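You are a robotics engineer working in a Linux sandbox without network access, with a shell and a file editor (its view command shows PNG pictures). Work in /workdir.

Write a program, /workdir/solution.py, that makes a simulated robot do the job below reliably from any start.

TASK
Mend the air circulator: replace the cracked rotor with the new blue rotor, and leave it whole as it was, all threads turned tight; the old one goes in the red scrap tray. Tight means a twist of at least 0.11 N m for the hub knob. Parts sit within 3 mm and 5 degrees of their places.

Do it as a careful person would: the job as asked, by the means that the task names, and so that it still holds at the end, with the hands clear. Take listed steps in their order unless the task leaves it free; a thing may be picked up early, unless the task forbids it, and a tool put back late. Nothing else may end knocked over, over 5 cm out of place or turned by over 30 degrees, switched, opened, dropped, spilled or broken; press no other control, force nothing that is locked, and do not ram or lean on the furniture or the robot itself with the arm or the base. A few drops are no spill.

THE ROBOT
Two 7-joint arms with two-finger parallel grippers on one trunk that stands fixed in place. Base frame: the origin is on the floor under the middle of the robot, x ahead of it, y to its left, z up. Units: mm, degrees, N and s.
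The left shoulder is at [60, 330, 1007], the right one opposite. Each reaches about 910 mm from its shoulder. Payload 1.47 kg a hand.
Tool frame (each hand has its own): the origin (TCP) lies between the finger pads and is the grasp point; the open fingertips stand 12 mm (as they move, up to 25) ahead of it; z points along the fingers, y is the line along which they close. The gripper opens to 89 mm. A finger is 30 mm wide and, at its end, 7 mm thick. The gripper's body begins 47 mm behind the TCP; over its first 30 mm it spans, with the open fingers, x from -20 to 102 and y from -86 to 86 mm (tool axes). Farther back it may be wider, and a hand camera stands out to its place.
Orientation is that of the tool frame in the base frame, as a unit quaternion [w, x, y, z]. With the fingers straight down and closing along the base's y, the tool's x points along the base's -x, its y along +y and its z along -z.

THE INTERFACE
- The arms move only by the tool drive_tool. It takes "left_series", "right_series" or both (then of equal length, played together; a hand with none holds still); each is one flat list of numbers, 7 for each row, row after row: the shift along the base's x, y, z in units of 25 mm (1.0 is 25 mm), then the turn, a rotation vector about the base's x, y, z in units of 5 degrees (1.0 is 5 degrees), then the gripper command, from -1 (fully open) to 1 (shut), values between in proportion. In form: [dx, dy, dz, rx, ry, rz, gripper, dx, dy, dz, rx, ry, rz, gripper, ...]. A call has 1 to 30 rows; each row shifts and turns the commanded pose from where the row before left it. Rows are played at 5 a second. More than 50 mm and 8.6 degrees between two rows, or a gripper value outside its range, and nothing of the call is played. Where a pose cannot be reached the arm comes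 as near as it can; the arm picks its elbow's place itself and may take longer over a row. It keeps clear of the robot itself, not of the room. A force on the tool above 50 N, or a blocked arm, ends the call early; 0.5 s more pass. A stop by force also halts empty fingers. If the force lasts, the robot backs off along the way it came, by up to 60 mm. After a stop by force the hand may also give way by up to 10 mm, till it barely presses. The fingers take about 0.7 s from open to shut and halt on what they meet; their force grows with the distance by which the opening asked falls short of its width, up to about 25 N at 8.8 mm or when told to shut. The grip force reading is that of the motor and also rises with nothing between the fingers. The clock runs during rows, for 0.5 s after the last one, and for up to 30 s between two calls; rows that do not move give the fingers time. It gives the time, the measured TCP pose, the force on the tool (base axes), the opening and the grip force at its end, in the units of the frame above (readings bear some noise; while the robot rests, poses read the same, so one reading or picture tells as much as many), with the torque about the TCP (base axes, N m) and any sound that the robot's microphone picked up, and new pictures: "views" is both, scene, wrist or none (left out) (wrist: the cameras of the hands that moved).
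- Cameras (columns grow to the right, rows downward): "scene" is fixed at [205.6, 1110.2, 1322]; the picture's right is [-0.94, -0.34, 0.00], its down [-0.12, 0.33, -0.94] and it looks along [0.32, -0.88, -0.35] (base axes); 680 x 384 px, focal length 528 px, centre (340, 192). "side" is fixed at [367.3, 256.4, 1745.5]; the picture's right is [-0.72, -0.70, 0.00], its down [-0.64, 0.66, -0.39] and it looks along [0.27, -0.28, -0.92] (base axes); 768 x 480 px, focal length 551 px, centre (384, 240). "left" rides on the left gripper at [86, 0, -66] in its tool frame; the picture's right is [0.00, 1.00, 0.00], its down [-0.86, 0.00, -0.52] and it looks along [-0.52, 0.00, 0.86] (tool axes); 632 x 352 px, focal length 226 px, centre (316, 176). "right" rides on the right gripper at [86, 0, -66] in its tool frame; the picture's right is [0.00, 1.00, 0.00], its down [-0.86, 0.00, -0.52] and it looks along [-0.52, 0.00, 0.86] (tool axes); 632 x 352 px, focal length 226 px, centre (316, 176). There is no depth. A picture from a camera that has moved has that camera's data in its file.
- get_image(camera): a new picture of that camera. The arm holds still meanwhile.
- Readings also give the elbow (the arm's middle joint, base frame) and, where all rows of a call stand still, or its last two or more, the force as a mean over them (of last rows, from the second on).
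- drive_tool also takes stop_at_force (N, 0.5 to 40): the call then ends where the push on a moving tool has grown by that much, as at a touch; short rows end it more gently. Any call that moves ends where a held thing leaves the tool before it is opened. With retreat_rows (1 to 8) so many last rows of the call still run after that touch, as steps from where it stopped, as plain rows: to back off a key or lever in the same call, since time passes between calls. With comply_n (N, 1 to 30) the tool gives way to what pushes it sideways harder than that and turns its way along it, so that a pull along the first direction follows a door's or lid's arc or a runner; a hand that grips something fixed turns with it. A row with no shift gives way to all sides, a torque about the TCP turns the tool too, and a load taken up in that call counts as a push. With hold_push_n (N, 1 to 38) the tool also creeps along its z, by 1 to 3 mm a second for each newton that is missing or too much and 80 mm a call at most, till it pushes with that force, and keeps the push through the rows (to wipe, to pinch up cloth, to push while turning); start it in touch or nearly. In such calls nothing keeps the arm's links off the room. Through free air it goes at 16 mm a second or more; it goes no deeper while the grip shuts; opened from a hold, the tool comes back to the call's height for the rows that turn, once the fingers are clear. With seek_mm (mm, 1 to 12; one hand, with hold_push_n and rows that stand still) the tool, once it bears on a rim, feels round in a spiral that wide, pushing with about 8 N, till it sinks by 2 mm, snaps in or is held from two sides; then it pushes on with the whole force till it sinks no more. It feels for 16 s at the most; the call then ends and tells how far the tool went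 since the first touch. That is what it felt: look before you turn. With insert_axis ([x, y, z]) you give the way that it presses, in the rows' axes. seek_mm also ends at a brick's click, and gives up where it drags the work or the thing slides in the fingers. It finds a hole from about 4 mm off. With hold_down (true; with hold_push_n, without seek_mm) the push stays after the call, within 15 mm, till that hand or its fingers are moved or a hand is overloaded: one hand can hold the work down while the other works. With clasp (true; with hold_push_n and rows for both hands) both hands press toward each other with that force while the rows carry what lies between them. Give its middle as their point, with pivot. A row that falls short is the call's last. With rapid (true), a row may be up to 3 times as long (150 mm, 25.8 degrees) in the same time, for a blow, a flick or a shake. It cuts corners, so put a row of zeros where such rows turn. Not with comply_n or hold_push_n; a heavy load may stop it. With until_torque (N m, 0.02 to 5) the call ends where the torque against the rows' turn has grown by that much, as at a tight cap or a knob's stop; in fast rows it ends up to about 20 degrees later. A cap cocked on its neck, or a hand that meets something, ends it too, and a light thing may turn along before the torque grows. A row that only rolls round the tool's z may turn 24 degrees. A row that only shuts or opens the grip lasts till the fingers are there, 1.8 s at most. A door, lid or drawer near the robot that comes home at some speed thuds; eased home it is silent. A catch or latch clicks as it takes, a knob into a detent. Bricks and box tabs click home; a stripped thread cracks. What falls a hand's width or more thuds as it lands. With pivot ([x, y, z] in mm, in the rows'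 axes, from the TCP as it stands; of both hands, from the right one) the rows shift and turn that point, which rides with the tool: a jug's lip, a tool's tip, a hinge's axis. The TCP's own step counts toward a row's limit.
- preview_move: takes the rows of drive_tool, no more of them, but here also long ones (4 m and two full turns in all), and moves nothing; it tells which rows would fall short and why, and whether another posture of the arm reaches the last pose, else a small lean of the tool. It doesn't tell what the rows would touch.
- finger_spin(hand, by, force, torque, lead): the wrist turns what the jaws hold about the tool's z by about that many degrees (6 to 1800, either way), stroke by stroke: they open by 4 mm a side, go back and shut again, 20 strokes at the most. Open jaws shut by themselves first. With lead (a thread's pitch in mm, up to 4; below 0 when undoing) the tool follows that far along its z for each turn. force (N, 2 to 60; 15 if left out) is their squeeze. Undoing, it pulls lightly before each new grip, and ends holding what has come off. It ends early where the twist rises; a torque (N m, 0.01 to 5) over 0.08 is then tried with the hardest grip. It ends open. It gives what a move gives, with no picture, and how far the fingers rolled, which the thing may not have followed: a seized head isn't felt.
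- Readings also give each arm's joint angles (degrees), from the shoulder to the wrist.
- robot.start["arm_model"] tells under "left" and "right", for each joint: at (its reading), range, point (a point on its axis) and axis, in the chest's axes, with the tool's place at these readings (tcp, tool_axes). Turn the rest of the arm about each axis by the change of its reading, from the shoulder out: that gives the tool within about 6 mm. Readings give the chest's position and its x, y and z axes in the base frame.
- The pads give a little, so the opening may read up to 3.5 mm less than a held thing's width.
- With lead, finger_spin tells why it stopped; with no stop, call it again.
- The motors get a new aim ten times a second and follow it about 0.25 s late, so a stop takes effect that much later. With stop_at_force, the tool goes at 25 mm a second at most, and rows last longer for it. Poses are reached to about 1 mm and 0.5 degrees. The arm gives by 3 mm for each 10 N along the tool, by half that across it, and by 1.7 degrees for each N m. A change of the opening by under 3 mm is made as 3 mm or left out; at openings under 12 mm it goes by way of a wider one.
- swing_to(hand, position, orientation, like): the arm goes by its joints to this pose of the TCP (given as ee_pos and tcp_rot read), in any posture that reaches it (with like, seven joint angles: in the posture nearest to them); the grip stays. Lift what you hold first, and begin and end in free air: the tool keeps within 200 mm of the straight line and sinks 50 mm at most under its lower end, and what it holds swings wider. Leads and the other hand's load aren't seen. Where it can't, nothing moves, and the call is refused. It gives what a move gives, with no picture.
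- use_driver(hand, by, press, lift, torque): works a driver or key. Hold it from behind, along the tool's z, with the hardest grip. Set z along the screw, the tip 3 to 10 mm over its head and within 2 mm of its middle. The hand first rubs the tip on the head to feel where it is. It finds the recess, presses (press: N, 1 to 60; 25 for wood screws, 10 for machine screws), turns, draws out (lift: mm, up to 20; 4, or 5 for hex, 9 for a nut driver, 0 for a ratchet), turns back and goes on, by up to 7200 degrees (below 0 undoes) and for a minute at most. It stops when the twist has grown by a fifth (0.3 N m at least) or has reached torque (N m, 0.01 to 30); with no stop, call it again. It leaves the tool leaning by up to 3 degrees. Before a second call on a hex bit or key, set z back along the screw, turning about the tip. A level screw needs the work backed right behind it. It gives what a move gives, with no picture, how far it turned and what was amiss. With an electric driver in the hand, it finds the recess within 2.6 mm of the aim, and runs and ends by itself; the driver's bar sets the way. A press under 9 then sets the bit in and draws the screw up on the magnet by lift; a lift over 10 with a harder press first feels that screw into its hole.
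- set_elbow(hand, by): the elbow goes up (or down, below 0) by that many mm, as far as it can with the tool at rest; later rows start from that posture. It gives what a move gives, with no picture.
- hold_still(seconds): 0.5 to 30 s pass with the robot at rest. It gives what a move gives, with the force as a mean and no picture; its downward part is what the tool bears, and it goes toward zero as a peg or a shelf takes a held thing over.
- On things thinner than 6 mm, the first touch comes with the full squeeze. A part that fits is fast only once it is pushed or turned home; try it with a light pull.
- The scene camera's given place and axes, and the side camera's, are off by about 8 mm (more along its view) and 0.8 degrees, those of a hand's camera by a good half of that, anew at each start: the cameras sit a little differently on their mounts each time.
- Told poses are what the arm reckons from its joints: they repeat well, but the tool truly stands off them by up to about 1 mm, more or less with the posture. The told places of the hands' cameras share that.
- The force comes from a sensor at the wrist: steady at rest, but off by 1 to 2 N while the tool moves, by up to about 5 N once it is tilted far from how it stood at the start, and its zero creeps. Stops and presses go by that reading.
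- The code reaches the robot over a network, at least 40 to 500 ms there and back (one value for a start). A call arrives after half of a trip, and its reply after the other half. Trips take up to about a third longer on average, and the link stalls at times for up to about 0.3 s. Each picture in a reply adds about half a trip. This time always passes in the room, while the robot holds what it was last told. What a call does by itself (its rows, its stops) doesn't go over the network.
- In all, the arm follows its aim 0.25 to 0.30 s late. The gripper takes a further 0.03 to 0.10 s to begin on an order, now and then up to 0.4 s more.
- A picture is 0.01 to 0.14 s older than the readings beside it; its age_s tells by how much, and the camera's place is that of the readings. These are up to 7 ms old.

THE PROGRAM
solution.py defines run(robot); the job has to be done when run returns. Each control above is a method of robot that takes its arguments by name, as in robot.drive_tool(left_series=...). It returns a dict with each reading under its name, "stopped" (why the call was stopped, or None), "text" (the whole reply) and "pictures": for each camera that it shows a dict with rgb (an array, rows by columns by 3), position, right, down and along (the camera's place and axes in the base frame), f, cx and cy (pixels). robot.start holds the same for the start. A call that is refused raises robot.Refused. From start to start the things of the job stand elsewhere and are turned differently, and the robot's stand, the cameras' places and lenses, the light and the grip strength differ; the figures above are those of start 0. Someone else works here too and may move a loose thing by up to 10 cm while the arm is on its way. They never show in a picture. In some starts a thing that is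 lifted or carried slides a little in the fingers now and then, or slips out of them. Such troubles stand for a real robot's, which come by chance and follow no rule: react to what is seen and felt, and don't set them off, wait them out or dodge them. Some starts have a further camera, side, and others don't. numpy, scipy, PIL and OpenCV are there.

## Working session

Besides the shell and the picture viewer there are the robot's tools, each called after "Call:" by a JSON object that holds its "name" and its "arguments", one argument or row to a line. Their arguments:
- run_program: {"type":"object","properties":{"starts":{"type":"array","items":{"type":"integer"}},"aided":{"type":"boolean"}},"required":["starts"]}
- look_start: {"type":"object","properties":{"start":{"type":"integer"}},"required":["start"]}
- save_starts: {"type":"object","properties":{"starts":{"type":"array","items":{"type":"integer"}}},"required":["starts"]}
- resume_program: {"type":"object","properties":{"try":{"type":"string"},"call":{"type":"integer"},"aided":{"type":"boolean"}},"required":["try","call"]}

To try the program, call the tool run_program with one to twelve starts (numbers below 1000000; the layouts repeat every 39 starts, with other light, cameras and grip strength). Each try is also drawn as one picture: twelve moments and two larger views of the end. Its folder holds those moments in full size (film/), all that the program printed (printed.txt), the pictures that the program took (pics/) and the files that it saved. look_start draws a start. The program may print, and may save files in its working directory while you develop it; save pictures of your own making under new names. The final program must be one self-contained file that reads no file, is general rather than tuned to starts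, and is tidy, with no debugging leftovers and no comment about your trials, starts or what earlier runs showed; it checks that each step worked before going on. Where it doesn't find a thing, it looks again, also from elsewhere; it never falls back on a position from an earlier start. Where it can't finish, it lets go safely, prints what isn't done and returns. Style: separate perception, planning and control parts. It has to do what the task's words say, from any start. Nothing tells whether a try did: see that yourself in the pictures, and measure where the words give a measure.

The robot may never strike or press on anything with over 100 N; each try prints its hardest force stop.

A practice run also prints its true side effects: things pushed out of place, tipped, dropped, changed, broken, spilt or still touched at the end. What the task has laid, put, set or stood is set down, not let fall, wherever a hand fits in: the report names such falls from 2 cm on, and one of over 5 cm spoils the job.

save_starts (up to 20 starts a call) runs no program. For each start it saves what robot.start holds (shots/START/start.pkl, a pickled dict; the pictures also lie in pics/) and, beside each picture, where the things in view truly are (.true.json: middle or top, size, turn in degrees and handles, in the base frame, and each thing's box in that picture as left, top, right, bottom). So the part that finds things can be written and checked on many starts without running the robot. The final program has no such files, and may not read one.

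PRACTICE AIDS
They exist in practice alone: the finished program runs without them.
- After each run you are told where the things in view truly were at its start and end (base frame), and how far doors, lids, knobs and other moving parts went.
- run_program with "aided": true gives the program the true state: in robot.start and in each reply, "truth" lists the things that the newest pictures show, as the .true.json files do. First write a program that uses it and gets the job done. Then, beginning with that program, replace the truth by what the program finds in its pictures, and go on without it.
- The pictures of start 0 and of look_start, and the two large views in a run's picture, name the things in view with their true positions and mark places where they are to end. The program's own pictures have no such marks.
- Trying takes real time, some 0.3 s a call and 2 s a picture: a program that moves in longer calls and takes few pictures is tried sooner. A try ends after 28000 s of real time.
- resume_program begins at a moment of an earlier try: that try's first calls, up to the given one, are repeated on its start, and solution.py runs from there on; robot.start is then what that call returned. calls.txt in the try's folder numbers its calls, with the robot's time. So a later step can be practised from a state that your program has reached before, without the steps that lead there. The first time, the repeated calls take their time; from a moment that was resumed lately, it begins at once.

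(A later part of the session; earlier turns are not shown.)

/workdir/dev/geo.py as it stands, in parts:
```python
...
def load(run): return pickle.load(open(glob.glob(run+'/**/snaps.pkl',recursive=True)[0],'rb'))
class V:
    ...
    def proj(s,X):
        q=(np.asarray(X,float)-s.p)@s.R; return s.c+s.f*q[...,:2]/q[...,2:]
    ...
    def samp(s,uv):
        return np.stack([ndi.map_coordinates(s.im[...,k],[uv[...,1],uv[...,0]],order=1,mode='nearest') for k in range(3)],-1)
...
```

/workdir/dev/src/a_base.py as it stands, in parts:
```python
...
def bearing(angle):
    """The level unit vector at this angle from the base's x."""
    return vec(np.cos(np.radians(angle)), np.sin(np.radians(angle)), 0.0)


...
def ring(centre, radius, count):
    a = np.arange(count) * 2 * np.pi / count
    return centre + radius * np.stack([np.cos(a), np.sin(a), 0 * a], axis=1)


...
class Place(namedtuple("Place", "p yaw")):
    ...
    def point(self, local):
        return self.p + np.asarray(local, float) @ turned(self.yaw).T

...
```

Call:
{"name": "run_program", "arguments": {
  "starts": [46,47,54,57,61,67,75,79,95,98,118,130],
  "aided": true
}}

```text
start 46: the program ran to its end; ended at 89 s after 53 calls; force stops 0; side effects: none; picture: runs/022_start46/film.png
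truly, at the start (base frame, mm): circulator motor middle [370.0, -202.0, 807.0], turned -133.0 degrees; new blue rotor middle [266.0, 163.0, 757.0], turned 1.0 degrees; wire guard middle [370.0, -202.0, 878.0], turned -133.0 degrees; hub knob middle [360.0, -193.0, 873.0], turned -133.0 degrees; guard peg middle [436.0, -264.0, 858.0], turned -133.0 degrees; guard peg middle [383.0, -91.0, 858.0], turned -133.0 degrees; guard peg middle [260.0, -223.0, 858.0], turned -133.0 degrees; cracked rotor middle [360.0, -193.0, 847.0], turned -133.0 degrees; scrap top [454.0, 298.0, 746.0], turned -90.0 degrees; circulator leaflet middle [672.0, -130.0, 863.0], turned -87.0 degrees; blue job board middle [381.0, -36.0, 743.0], turned -90.0 degrees
truly, at the end (base frame, mm): circulator motor middle [370.0, -202.0, 807.0], turned -133.0 degrees; new blue rotor middle [266.0, 163.0, 757.0], turned 1.0 degrees; wire guard middle [370.0, -202.0, 878.0], turned -133.0 degrees; hub knob middle [360.0, -193.0, 873.0], turned -133.0 degrees; guard peg middle [436.0, -264.0, 858.0], turned -133.0 degrees; guard peg middle [383.0, -91.0, 858.0], turned -133.0 degrees; guard peg middle [260.0, -223.0, 858.0], turned -133.0 degrees; cracked rotor middle [360.0, -193.0, 847.0], turned -133.0 degrees; scrap top [454.0, 298.0, 746.0], turned -90.0 degrees; red scrap tray middle [454.0, 298.0, 758.0], turned -90.0 degrees; blue job board middle [381.0, -36.0, 743.0], turned -90.0 degrees

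start 47: the program ran to its end; ended at 93 s after 57 calls; force stops 0; side effects: none; picture: runs/022_start47/film.png
truly, at the start (base frame, mm): circulator motor middle [705.0, -54.0, 807.0], turned -111.0 degrees; new blue rotor middle [618.0, 162.0, 757.0], turned -90.0 degrees; wire guard middle [705.0, -54.0, 878.0], turned -111.0 degrees; hub knob middle [692.0, -49.0, 873.0], turned -111.0 degrees; guard peg middle [790.0, -87.0, 858.0], turned -111.0 degrees; guard peg middle [676.0, 54.0, 858.0], turned -111.0 degrees; guard peg middle [612.0, -115.0, 858.0], turned -111.0 degrees; cracked rotor middle [692.0, -49.0, 847.0], turned -111.0 degrees; scrap top [770.0, 325.0, 746.0], turned -90.0 degrees
truly, at the end (base frame, mm): circulator motor middle [705.0, -54.0, 807.0], turned -111.0 degrees; new blue rotor middle [618.0, 162.0, 757.0], turned -90.0 degrees; wire guard middle [705.0, -54.0, 878.0], turned -111.0 degrees; guard peg middle [790.0, -87.0, 858.0], turned -111.0 degrees; guard peg middle [676.0, 54.0, 858.0], turned -111.0 degrees; guard peg middle [612.0, -115.0, 858.0], turned -111.0 degrees; cracked rotor middle [692.0, -49.0, 847.0], turned -111.0 degrees; scrap top [770.0, 325.0, 746.0], turned -90.0 degrees; red scrap tray middle [770.0, 325.0, 758.0], turned -90.0 degrees; blue job board middle [700.0, -10.0, 743.0], turned -90.0 degrees

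start 54: the program ran to its end; ended at 87 s after 57 calls; force stops 0; side effects: none; picture: runs/022_start54/film.png
truly, at the start (base frame, mm): circulator motor middle [657.0, -255.0, 807.0], turned -94.0 degrees; new blue rotor middle [616.0, 113.0, 757.0], turned -90.0 degrees; wire guard middle [657.0, -255.0, 878.0], turned -94.0 degrees; hub knob middle [643.0, -254.0, 873.0], turned -94.0 degrees; guard peg middle [746.0, -261.0, 858.0], turned -94.0 degrees; guard peg middle [597.0, -161.0, 858.0], turned -94.0 degrees; guard peg middle [585.0, -341.0, 858.0], turned -94.0 degrees; cracked rotor middle [643.0, -254.0, 847.0], turned -94.0 degrees; scrap top [768.0, 276.0, 746.0], turned -90.0 degrees
truly, at the end (base frame, mm): circulator motor middle [657.0, -255.0, 807.0], turned -94.0 degrees; new blue rotor middle [616.0, 113.0, 757.0], turned -90.0 degrees; wire guard middle [657.0, -255.0, 878.0], turned -94.0 degrees; hub knob middle [643.0, -254.0, 873.0], turned -94.0 degrees; guard peg middle [746.0, -261.0, 858.0], turned -94.0 degrees; guard peg middle [597.0, -161.0, 858.0], turned -94.0 degrees; guard peg middle [585.0, -341.0, 858.0], turned -94.0 degrees; cracked rotor middle [643.0, -254.0, 847.0], turned -94.0 degrees; scrap top [768.0, 276.0, 746.0], turned -90.0 degrees; red scrap tray middle [768.0, 276.0, 758.0], turned -90.0 degrees; blue job board middle [698.0, -59.0, 743.0], turned -90.0 degrees; circulator leaflet middle [983.0, 20.0, 863.0], turned -93.0 degrees

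start 57: the program ran to its end; ended at 99 s after 57 calls; force stops 0; side effects: none; picture: runs/022_start57/film.png
truly, at the start (base frame, mm): circulator motor middle [452.0, -127.0, 807.0], turned -41.0 degrees; new blue rotor middle [365.0, 191.0, 757.0], turned -177.0 degrees; wire guard middle [452.0, -127.0, 878.0], turned -41.0 degrees; hub knob middle [443.0, -137.0, 873.0], turned -41.0 degrees; guard peg middle [510.0, -58.0, 858.0], turned -41.0 degrees; guard peg middle [340.0, -118.0, 858.0], turned -41.0 degrees; guard peg middle [477.0, -235.0, 858.0], turned -41.0 degrees; cracked rotor middle [443.0, -137.0, 847.0], turned -41.0 degrees; scrap top [559.0, 309.0, 746.0], turned -91.0 degrees; blue job board middle [484.0, -25.0, 743.0], turned -91.0 degrees; red scrap tray middle [559.0, 309.0, 758.0], turned -91.0 degrees
truly, at the end (base frame, mm): circulator motor middle [452.0, -127.0, 807.0], turned -41.0 degrees; new blue rotor middle [365.0, 191.0, 757.0], turned -177.0 degrees; wire guard middle [452.0, -127.0, 878.0], turned -41.0 degrees; hub knob middle [443.0, -137.0, 873.0], turned -41.0 degrees; guard peg middle [510.0, -58.0, 858.0], turned -41.0 degrees; guard peg middle [340.0, -118.0, 858.0], turned -41.0 degrees; guard peg middle [477.0, -235.0, 858.0], turned -41.0 degrees; cracked rotor middle [443.0, -137.0, 847.0], turned -41.0 degrees; scrap top [559.0, 309.0, 746.0], turned -91.0 degrees; red scrap tray middle [559.0, 309.0, 758.0], turned -91.0 degrees; blue job board middle [484.0, -25.0, 743.0], turned -91.0 degrees

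start 61: the program ran to its end; ended at 92 s after 57 calls; force stops 0; side effects: none; picture: runs/022_start61/film.png
truly, at the start (base frame, mm): circulator motor middle [713.0, -150.0, 807.0], turned -70.0 degrees; new blue rotor middle [562.0, 192.0, 757.0], turned 80.0 degrees; wire guard middle [713.0, -150.0, 878.0], turned -70.0 degrees; hub knob middle [700.0, -155.0, 873.0], turned -70.0 degrees; guard peg middle [797.0, -119.0, 858.0], turned -70.0 degrees; guard peg middle [620.0, -88.0, 858.0], turned -70.0 degrees; guard peg middle [683.0, -257.0, 858.0], turned -70.0 degrees; cracked rotor middle [700.0, -155.0, 847.0], turned -70.0 degrees; scrap top [765.0, 279.0, 746.0], turned -91.0 degrees
truly, at the end (base frame, mm): circulator motor middle [713.0, -150.0, 807.0], turned -70.0 degrees; new blue rotor middle [562.0, 192.0, 757.0], turned 80.0 degrees; wire guard middle [713.0, -150.0, 878.0], turned -70.0 degrees; guard peg middle [797.0, -119.0, 858.0], turned -70.0 degrees; guard peg middle [620.0, -88.0, 858.0], turned -70.0 degrees; guard peg middle [683.0, -257.0, 858.0], turned -70.0 degrees; cracked rotor middle [700.0, -155.0, 847.0], turned -70.0 degrees; scrap top [765.0, 279.0, 746.0], turned -91.0 degrees; red scrap tray middle [765.0, 279.0, 758.0], turned -91.0 degrees; blue job board middle [691.0, -55.0, 743.0], turned -91.0 degrees

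start 67: the program ran to its end; ended at 87 s after 57 calls; force stops 0; side effects: none; picture: runs/022_start67/film.png
truly, at the start (base frame, mm): circulator motor middle [600.0, -179.0, 807.0], turned -122.0 degrees; new blue rotor middle [557.0, 100.0, 757.0], turned -91.0 degrees; wire guard middle [600.0, -179.0, 878.0], turned -122.0 degrees; hub knob middle [588.0, -172.0, 873.0], turned -122.0 degrees; guard peg middle [677.0, -227.0, 858.0], turned -122.0 degrees; guard peg middle [591.0, -68.0, 858.0], turned -122.0 degrees; guard peg middle [496.0, -221.0, 858.0], turned -122.0 degrees; cracked rotor middle [588.0, -172.0, 847.0], turned -122.0 degrees; scrap top [711.0, 261.0, 746.0], turned -91.0 degrees
truly, at the end (base frame, mm): circulator motor middle [600.0, -179.0, 807.0], turned -122.0 degrees; new blue rotor middle [557.0, 100.0, 757.0], turned -91.0 degrees; wire guard middle [600.0, -179.0, 878.0], turned -122.0 degrees; hub knob middle [588.0, -172.0, 873.0], turned -122.0 degrees; guard peg middle [677.0, -227.0, 858.0], turned -122.0 degrees; guard peg middle [591.0, -68.0, 858.0], turned -122.0 degrees; guard peg middle [496.0, -221.0, 858.0], turned -122.0 degrees; cracked rotor middle [588.0, -172.0, 847.0], turned -122.0 degrees; scrap top [711.0, 261.0, 746.0], turned -91.0 degrees; red scrap tray middle [711.0, 261.0, 758.0], turned -91.0 degrees; blue job board middle [637.0, -73.0, 743.0], turned -91.0 degrees; circulator leaflet middle [949.0, -84.0, 863.0], turned -97.0 degrees

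start 75: the program ran to its end; ended at 91 s after 58 calls; force stops 0; side effects: none; picture: runs/022_start75/film.png
truly, at the start (base frame, mm): circulator motor middle [612.0, -223.0, 807.0], turned -103.0 degrees; new blue rotor middle [509.0, 154.0, 757.0], turned 23.0 degrees; wire guard middle [612.0, -223.0, 878.0], turned -103.0 degrees; hub knob middle [598.0, -220.0, 873.0], turned -103.0 degrees; guard peg middle [700.0, -243.0, 858.0], turned -103.0 degrees; guard peg middle [568.0, -121.0, 858.0], turned -103.0 degrees; guard peg middle [528.0, -296.0, 858.0], turned -103.0 degrees; cracked rotor middle [598.0, -220.0, 847.0], turned -103.0 degrees; scrap top [708.0, 320.0, 746.0], turned -90.0 degrees
truly, at the end (base frame, mm): circulator motor middle [612.0, -223.0, 807.0], turned -103.0 degrees; new blue rotor middle [509.0, 154.0, 757.0], turned 23.0 degrees; wire guard middle [612.0, -223.0, 878.0], turned -103.0 degrees; hub knob middle [598.0, -220.0, 873.0], turned -103.0 degrees; guard peg middle [700.0, -243.0, 858.0], turned -103.0 degrees; guard peg middle [568.0, -121.0, 858.0], turned -103.0 degrees; guard peg middle [528.0, -296.0, 858.0], turned -103.0 degrees; cracked rotor middle [598.0, -220.0, 847.0], turned -103.0 degrees; scrap top [708.0, 320.0, 746.0], turned -90.0 degrees; blue job board middle [638.0, -15.0, 743.0], turned -90.0 degrees; red scrap tray middle [708.0, 320.0, 758.0], turned -90.0 degrees

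start 79: the program ran to its end; ended at 81 s after 57 calls; force stops 0; side effects: none; picture: runs/022_start79/film.png
truly, at the start (base frame, mm): circulator motor middle [629.0, -258.0, 807.0], turned -53.0 degrees; new blue rotor middle [563.0, 79.0, 757.0], turned -91.0 degrees; wire guard middle [629.0, -258.0, 878.0], turned -53.0 degrees; hub knob middle [618.0, -266.0, 873.0], turned -53.0 degrees; guard peg middle [701.0, -204.0, 858.0], turned -53.0 degrees; guard peg middle [522.0, -226.0, 858.0], turned -53.0 degrees; guard peg middle [631.0, -370.0, 858.0], turned -53.0 degrees; cracked rotor middle [618.0, -266.0, 847.0], turned -53.0 degrees; scrap top [717.0, 240.0, 746.0], turned -91.0 degrees
truly, at the end (base frame, mm): circulator motor middle [629.0, -258.0, 807.0], turned -53.0 degrees; new blue rotor middle [563.0, 79.0, 757.0], turned -91.0 degrees; wire guard middle [629.0, -258.0, 878.0], turned -53.0 degrees; hub knob middle [618.0, -266.0, 873.0], turned -53.0 degrees; guard peg middle [701.0, -204.0, 858.0], turned -53.0 degrees; guard peg middle [522.0, -226.0, 858.0], turned -53.0 degrees; guard peg middle [631.0, -370.0, 858.0], turned -53.0 degrees; cracked rotor middle [618.0, -266.0, 847.0], turned -53.0 degrees; scrap top [717.0, 240.0, 746.0], turned -91.0 degrees; red scrap tray middle [717.0, 240.0, 758.0], turned -91.0 degrees; blue job board middle [643.0, -94.0, 743.0], turned -91.0 degrees; circulator leaflet middle [927.0, -88.0, 863.0], turned -89.0 degrees

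start 95: the program ran to its end; ended at 82 s after 57 calls; force stops 0; side effects: none; picture: runs/022_start95/film.png
truly, at the start (base frame, mm): circulator motor middle [664.0, -140.0, 807.0], turned -139.0 degrees; new blue rotor middle [618.0, 112.0, 757.0], turned -90.0 degrees; wire guard middle [664.0, -140.0, 878.0], turned -139.0 degrees; hub knob middle [654.0, -130.0, 873.0], turned -139.0 degrees; guard peg middle [723.0, -208.0, 858.0], turned -139.0 degrees; guard peg middle [688.0, -31.0, 858.0], turned -139.0 degrees; guard peg middle [552.0, -150.0, 858.0], turned -139.0 degrees; cracked rotor middle [654.0, -130.0, 847.0], turned -139.0 degrees; scrap top [770.0, 275.0, 746.0], turned -90.0 degrees
truly, at the end (base frame, mm): circulator motor middle [664.0, -140.0, 807.0], turned -139.0 degrees; new blue rotor middle [618.0, 112.0, 757.0], turned -90.0 degrees; wire guard middle [664.0, -140.0, 878.0], turned -139.0 degrees; hub knob middle [654.0, -130.0, 873.0], turned -139.0 degrees; guard peg middle [723.0, -208.0, 858.0], turned -139.0 degrees; guard peg middle [688.0, -31.0, 858.0], turned -139.0 degrees; guard peg middle [552.0, -150.0, 858.0], turned -139.0 degrees; cracked rotor middle [654.0, -130.0, 847.0], turned -139.0 degrees; scrap top [770.0, 275.0, 746.0], turned -90.0 degrees; blue job board middle [700.0, -60.0, 743.0], turned -90.0 degrees; red scrap tray middle [770.0, 275.0, 758.0], turned -90.0 degrees

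start 98: the program ran to its end; ended at 81 s after 57 calls; force stops 0; side effects: none; picture: runs/022_start98/film.png
truly, at the start (base frame, mm): circulator motor middle [501.0, -210.0, 807.0], turned -87.0 degrees; new blue rotor middle [414.0, 128.0, 757.0], turned -90.0 degrees; wire guard middle [501.0, -210.0, 878.0], turned -87.0 degrees; hub knob middle [487.0, -210.0, 873.0], turned -87.0 degrees; guard peg middle [591.0, -205.0, 858.0], turned -87.0 degrees; guard peg middle [431.0, -123.0, 858.0], turned -87.0 degrees; guard peg middle [440.0, -303.0, 858.0], turned -87.0 degrees; cracked rotor middle [487.0, -210.0, 847.0], turned -87.0 degrees; scrap top [566.0, 291.0, 746.0], turned -90.0 degrees; blue job board middle [496.0, -44.0, 743.0], turned -90.0 degrees
truly, at the end (base frame, mm): circulator motor middle [501.0, -210.0, 807.0], turned -87.0 degrees; new blue rotor middle [414.0, 128.0, 757.0], turned -90.0 degrees; wire guard middle [501.0, -210.0, 878.0], turned -87.0 degrees; hub knob middle [487.0, -210.0, 873.0], turned -87.0 degrees; guard peg middle [591.0, -205.0, 858.0], turned -87.0 degrees; guard peg middle [431.0, -123.0, 858.0], turned -87.0 degrees; guard peg middle [440.0, -303.0, 858.0], turned -87.0 degrees; cracked rotor middle [487.0, -210.0, 847.0], turned -87.0 degrees; scrap top [566.0, 291.0, 746.0], turned -90.0 degrees; red scrap tray middle [566.0, 291.0, 758.0], turned -90.0 degrees; blue job board middle [496.0, -44.0, 743.0], turned -90.0 degrees; circulator leaflet middle [784.0, 46.0, 863.0], turned -95.0 degrees

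start 118: the program ran to its end; ended at 87 s after 57 calls; force stops 0; side effects: none; picture: runs/022_start118/film.png
truly, at the start (base frame, mm): circulator motor middle [629.0, -258.0, 807.0], turned -53.0 degrees; new blue rotor middle [563.0, 79.0, 757.0], turned -91.0 degrees; wire guard middle [629.0, -258.0, 878.0], turned -53.0 degrees; hub knob middle [618.0, -266.0, 873.0], turned -53.0 degrees; guard peg middle [701.0, -204.0, 858.0], turned -53.0 degrees; guard peg middle [522.0, -226.0, 858.0], turned -53.0 degrees; guard peg middle [631.0, -370.0, 858.0], turned -53.0 degrees; cracked rotor middle [618.0, -266.0, 847.0], turned -53.0 degrees; scrap top [717.0, 240.0, 746.0], turned -91.0 degrees
truly, at the end (base frame, mm): circulator motor middle [629.0, -258.0, 807.0], turned -53.0 degrees; new blue rotor middle [563.0, 79.0, 757.0], turned -91.0 degrees; wire guard middle [629.0, -258.0, 878.0], turned -53.0 degrees; hub knob middle [618.0, -266.0, 873.0], turned -53.0 degrees; guard peg middle [701.0, -204.0, 858.0], turned -53.0 degrees; guard peg middle [522.0, -226.0, 858.0], turned -53.0 degrees; guard peg middle [631.0, -370.0, 858.0], turned -53.0 degrees; cracked rotor middle [618.0, -266.0, 847.0], turned -53.0 degrees; scrap top [717.0, 240.0, 746.0], turned -91.0 degrees; blue job board middle [643.0, -94.0, 743.0], turned -91.0 degrees; red scrap tray middle [717.0, 240.0, 758.0], turned -91.0 degrees; circulator leaflet middle [927.0, -88.0, 863.0], turned -89.0 degrees

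start 130: the program ran to its end; ended at 87 s after 57 calls; force stops 0; side effects: none; picture: runs/022_start130/film.png
truly, at the start (base frame, mm): circulator motor middle [613.0, -233.0, 807.0], turned -77.0 degrees; new blue rotor middle [501.0, 183.0, 757.0], turned 66.0 degrees; wire guard middle [613.0, -233.0, 878.0], turned -77.0 degrees; hub knob middle [599.0, -236.0, 873.0], turned -77.0 degrees; guard peg middle [700.0, -212.0, 858.0], turned -77.0 degrees; guard peg middle [528.0, -161.0, 858.0], turned -77.0 degrees; guard peg middle [569.0, -336.0, 858.0], turned -77.0 degrees; cracked rotor middle [599.0, -236.0, 847.0], turned -77.0 degrees; scrap top [703.0, 297.0, 746.0], turned -90.0 degrees
truly, at the end (base frame, mm): circulator motor middle [613.0, -233.0, 807.0], turned -77.0 degrees; new blue rotor middle [501.0, 183.0, 757.0], turned 66.0 degrees; wire guard middle [613.0, -233.0, 878.0], turned -77.0 degrees; hub knob middle [599.0, -236.0, 873.0], turned -77.0 degrees; guard peg middle [700.0, -212.0, 858.0], turned -77.0 degrees; guard peg middle [528.0, -161.0, 858.0], turned -77.0 degrees; guard peg middle [569.0, -336.0, 858.0], turned -77.0 degrees; cracked rotor middle [599.0, -236.0, 847.0], turned -77.0 degrees; scrap top [703.0, 297.0, 746.0], turned -90.0 degrees; red scrap tray middle [703.0, 297.0, 758.0], turned -90.0 degrees; blue job board middle [632.0, -37.0, 743.0], turned -90.0 degrees
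```

```bash
cd /workdir; cat runs/022_start46/log.txt; echo; cat runs/022_start61/log.txt; python - <<'E'
import pickle,cv2,numpy as np
rows=[]
for s,names in ((46,'f0 f2 k0 k1'),(54,'f0 f4 k0 k2'),(47,'f1 f3 n0 n1'),(95,'f0 f2 k1 n2'),(57,'f0 k0 k1 n3')):
    L={d['name']:d for d in pickle.load(open(f'runs/022_start{s}/snaps.pkl','rb'))}
    r=[]
    for n in names.split():
        im=L[n]['rgb'][:,:,::-1].copy() if n in L else np.zeros((352,632,3),np.uint8); cv2.putText(im,f'{s} {n}',(5,22),0,.7,(0,255,255),2); r.append(cv2.resize(im,None,fx=.75,fy=.75,interpolation=cv2.INTER_AREA))
    rows.append(np.hstack(r))
cv2.imwrite('dev/m1.png',np.vstack(rows))
E
```

```text
[[0.0, 0.0, 0.0], [0.0, 0.0, 0.0], [0.3, 0.4, -0.3], [0.1, 0.7, -0.3], [0.3, 0.0, 0.2], [0.2, -0.1, -0.1], [-1.2, 0.1, 0.1], [0.1, 0.2, 0.6], [-0.1, 0.0, -0.2], [-0.6, -0.1, 0.1], [0.5, 0.6, 0.0], [-0.7, -0.4, 0.1], [0.1, -0.7, -0.6], [0.4, 0.7, -0.1]]
[[0.0, 0.0, 0.0], [0.0, 0.0, 0.0], [-0.3, 0.0, -0.1], [0.2, -0.2, -0.1], [-0.5, 0.0, -0.7], [0.3, -0.3, 0.2], [-0.8, 0.2, 1.0], [0.2, -0.4, 0.3], [0.4, 0.6, -0.2], [-0.4, -0.4, 0.0], [0.0, -0.8, -0.2], [0.1, -0.4, -0.5], [0.3, -0.3, -0.3], [1.2, -0.0, -1.0], [-0.7, 0.4, -0.6]]
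```

View /workdir/dev/m1.png

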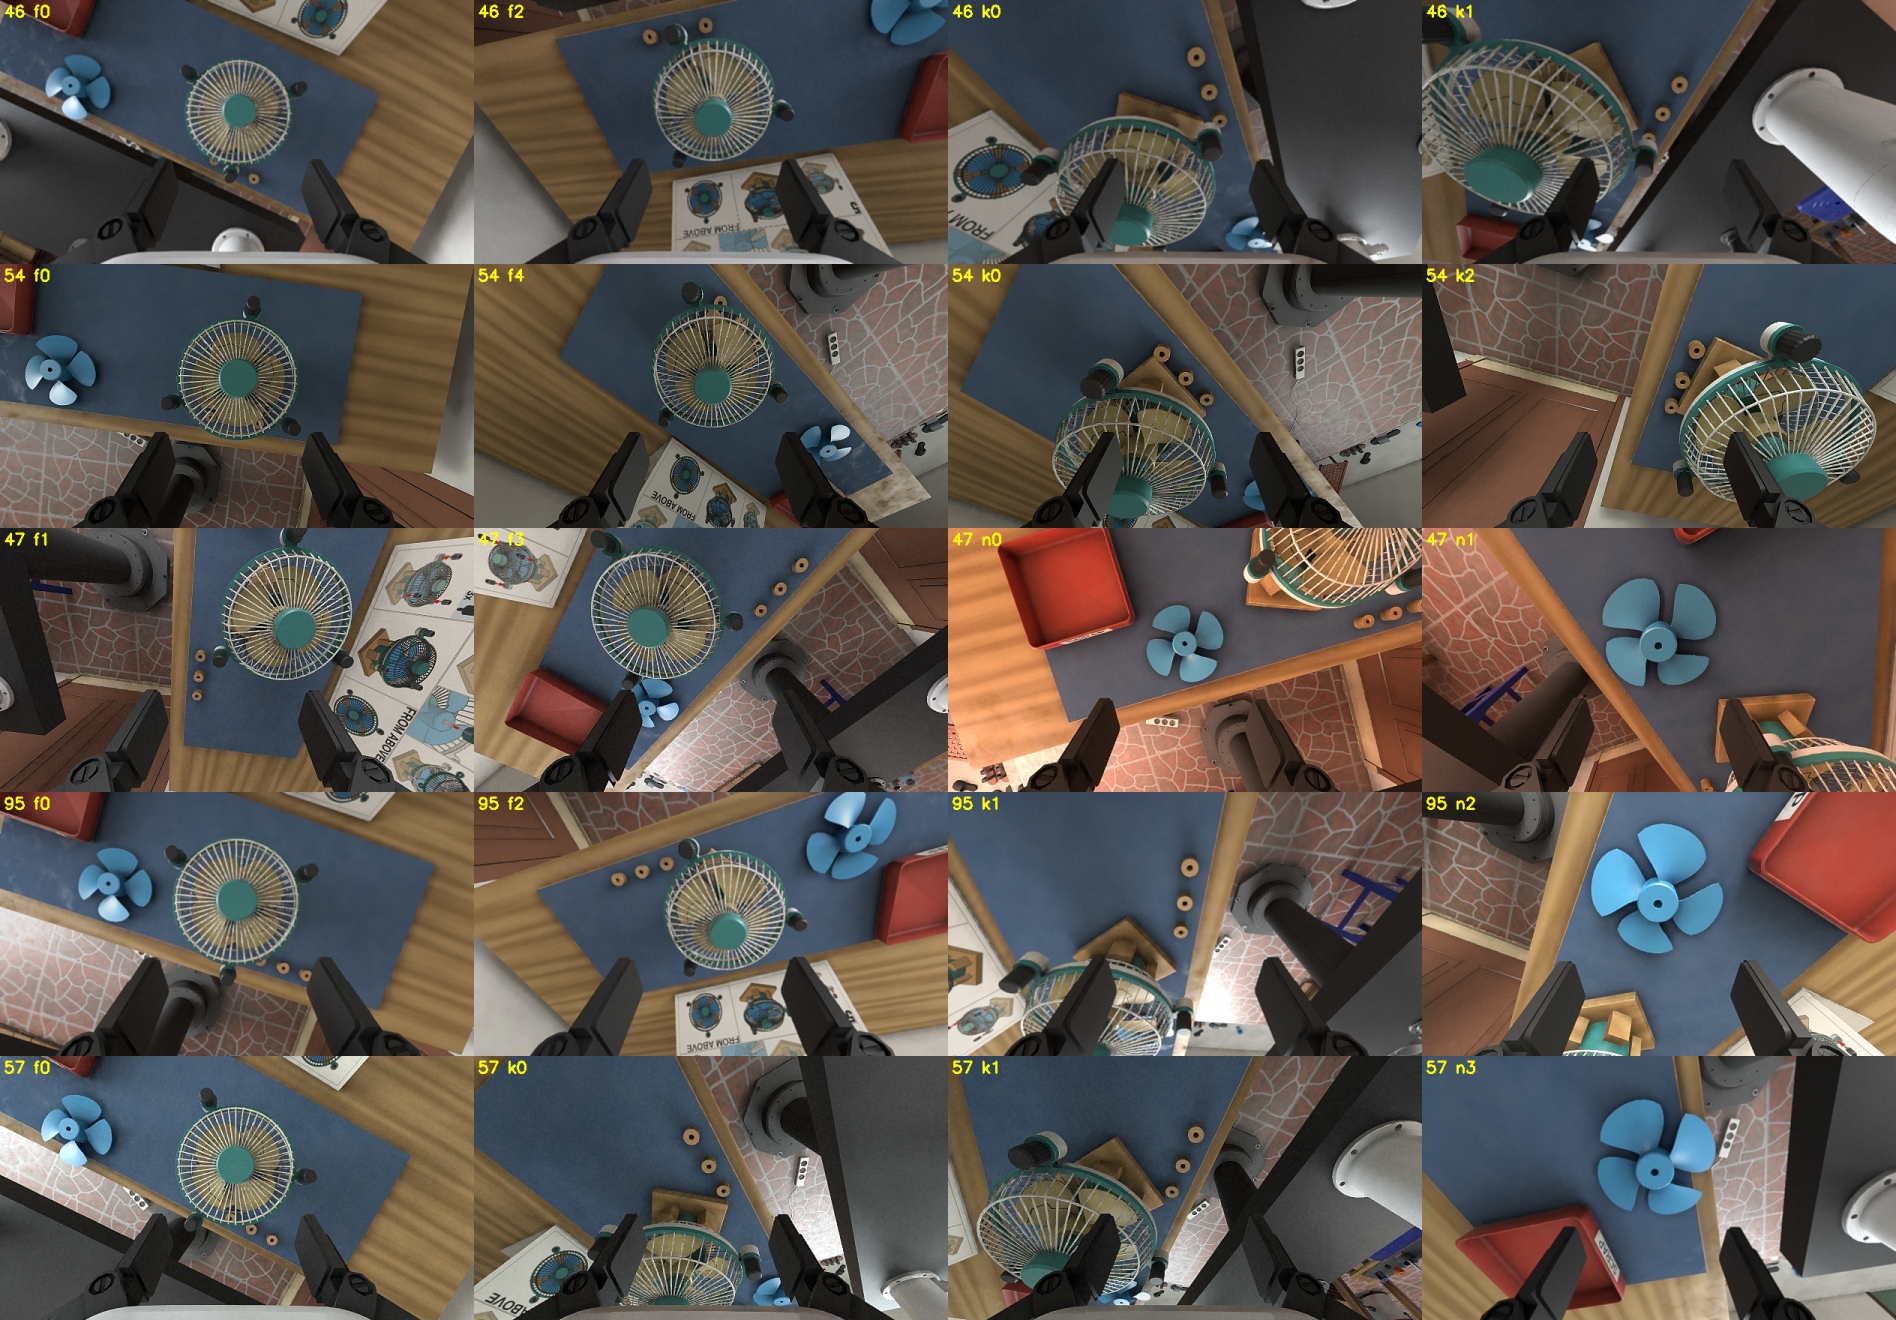

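```bash
cd /workdir; cat > dev/data.py <<'E'
import pickle,glob,sys,time
sys.path.insert(0,'/workdir/dev')
exec(''.join(open(f).read() for f in sorted(glob.glob('/workdir/dev/src/[a-z]_*.py'))))
np.set_printoptions(precision=2,suppress=True,linewidth=170)
S22=[46,47,54,57,61,67,75,79,95,98,118,130]
def load(run): return {d['name']:d for d in pickle.load(open(f'/workdir/runs/{run}/snaps.pkl','rb'))}
def truth(L):
    t={x['name']:x for d in L.values() for x in d['truth']}; sc=t['scrap']; a=sc['yaw']+90
    f=lambda n: upright(vec(*t[n]['centre'][:2],742),t[n]['yaw']+90)
    return dict(fan=f('cracked rotor'),new=f('new blue rotor'),board=upright(vec(*sc['top'][:2],742)-70*bearing(a)-335*bearing(a+90),a),tray=vec(*sc['top'][:2],742))
E
cat > dev/t3.py <<'E'
from data import *
import geo
for s in S22:
    L=load(f'022_start{s}'); T=truth(L)
    for side in('right','left'):
        rows=[]
        for d in L.values():
            if d['side']!=side: continue
            v=geo.V(d)
            def col(P):
                uv=v.proj(P); ok=(uv[:,0]>3)&(uv[:,0]<628)&(uv[:,1]>3)&(uv[:,1]<215)&((P-v.p)@v.R[:,2]>0)
                if ok.sum()<3: return [np.nan]*3
                c=np.median(v.samp(uv[ok]),axis=0); return [np.log(c[1]/c[0]),np.log(c[2]/c[1]),c[1]]
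            g=np.array([(x,y,0) for x in range(-150,151,15) for y in range(-420,421,15)])
            rows.append(col(T['board'].point(g))+col(ring(T['fan'].p+165*UP,8,8))+col(ring(T['new'].p+30*UP,12,12)))
        r=np.array(rows); print(s,side[0],np.nanmedian(r,0),'board sd',np.nanstd(r,0)[:2],np.nanmin(r[:,2]).round(),np.nanmax(r[:,2]).round())
E
cd dev; python t3.py 2>/dev/null
```

```text
46 r [  0.21   0.18  67.48   0.67  -0.04  98.39   0.4    0.21 134.92] board sd [0.05 0.06] 59.0 78.0
46 l [  0.18   0.18  70.25    nan    nan    nan   0.62   0.23 129.66] board sd [0.07 0.02] 62.0 77.0
47 r [  0.2    0.16  74.68   0.6   -0.04 106.57   0.6    0.24 139.04] board sd [0.02 0.03] 68.0 82.0
47 l [ -0.1    0.05  73.09   0.3   -0.21  95.52   0.4    0.1  128.96] board sd [0.08 0.03] 65.0 82.0
54 r [  0.24   0.15  67.98   0.66  -0.08  96.31   0.63   0.23 116.87] board sd [0.05 0.07] 61.0 74.0
54 l [  0.13   0.16  71.91    nan    nan    nan   0.6    0.22 126.42] board sd [0.12 0.02] 64.0 77.0
57 r [  0.24   0.15  76.31   0.66  -0.05 103.68   0.46   0.2  166.13] board sd [0.04 0.07] 70.0 94.0
57 l [  0.2    0.22  77.52    nan    nan    nan   0.69   0.25 136.57] board sd [0.11 0.02] 65.0 82.0
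61 r [  0.17   0.14  79.27   0.59  -0.07 113.32   0.51   0.22 152.32] board sd [0.02 0.04] 73.0 88.0
61 l [  0.16   0.21  81.53    nan    nan    nan   0.64   0.23 136.59] board sd [0.08 0.02] 71.0 86.0
67 r [  0.17   0.15  70.72   0.58  -0.05  94.83   0.52   0.22 122.5 ] board sd [0.07 0.08] 55.0 83.0
67 l [  0.13   0.22  84.83    nan    nan    nan   0.61   0.25 146.07] board sd [0.06 0.03] 73.0 91.0
75 r [  0.24   0.1   78.85   0.64  -0.12 104.97   0.49   0.16 129.1 ] board sd [0.08 0.08] 75.0 88.0
75 l [  0.13   0.13  65.11    nan    nan    nan   0.6    0.19 116.53] board sd [0.07 0.01] 58.0 67.0
79 r [  0.18   0.16  82.23   0.59  -0.06 105.94   0.55   0.23 146.57] board sd [0.03 0.06] 62.0 86.0
79 l [  0.16   0.19  80.63    nan    nan    nan   0.64   0.22 141.22] board sd [0.05 0.01] 69.0 89.0
95 r [  0.19   0.16  84.66   0.6   -0.05 125.58   0.58   0.23 149.98] board sd [0.03 0.04] 73.0 98.0
95 l [  0.13   0.19  95.68    nan    nan    nan   0.62   0.22 169.55] board sd [0.08 0.03] 86.0 104.0
98 r [  0.2    0.12  96.59   0.64  -0.1  128.61   0.39   0.15 168.98] board sd [0.02 0.06] 77.0 105.0
98 l [  0.11   0.14  96.03    nan    nan    nan   0.6    0.18 167.05] board sd [0.05 0.01] 88.0 99.0
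118 r [  0.2    0.14  85.98   0.61  -0.07 115.27   0.58   0.2  154.7 ] board sd [0.02 0.05] 70.0 97.0
118 l [  0.17   0.2   87.05    nan    nan    nan   0.62   0.23 150.71] board sd [0.06 0.01] 80.0 94.0
130 r [  0.17   0.11  75.31   0.58  -0.1  100.65   0.42   0.16 131.31] board sd [0.09 0.07] 61.0 84.0
130 l [  0.15   0.18  72.08    nan    nan    nan   0.63   0.22 130.78] board sd [0.1  0.01] 63.0 75.0
```

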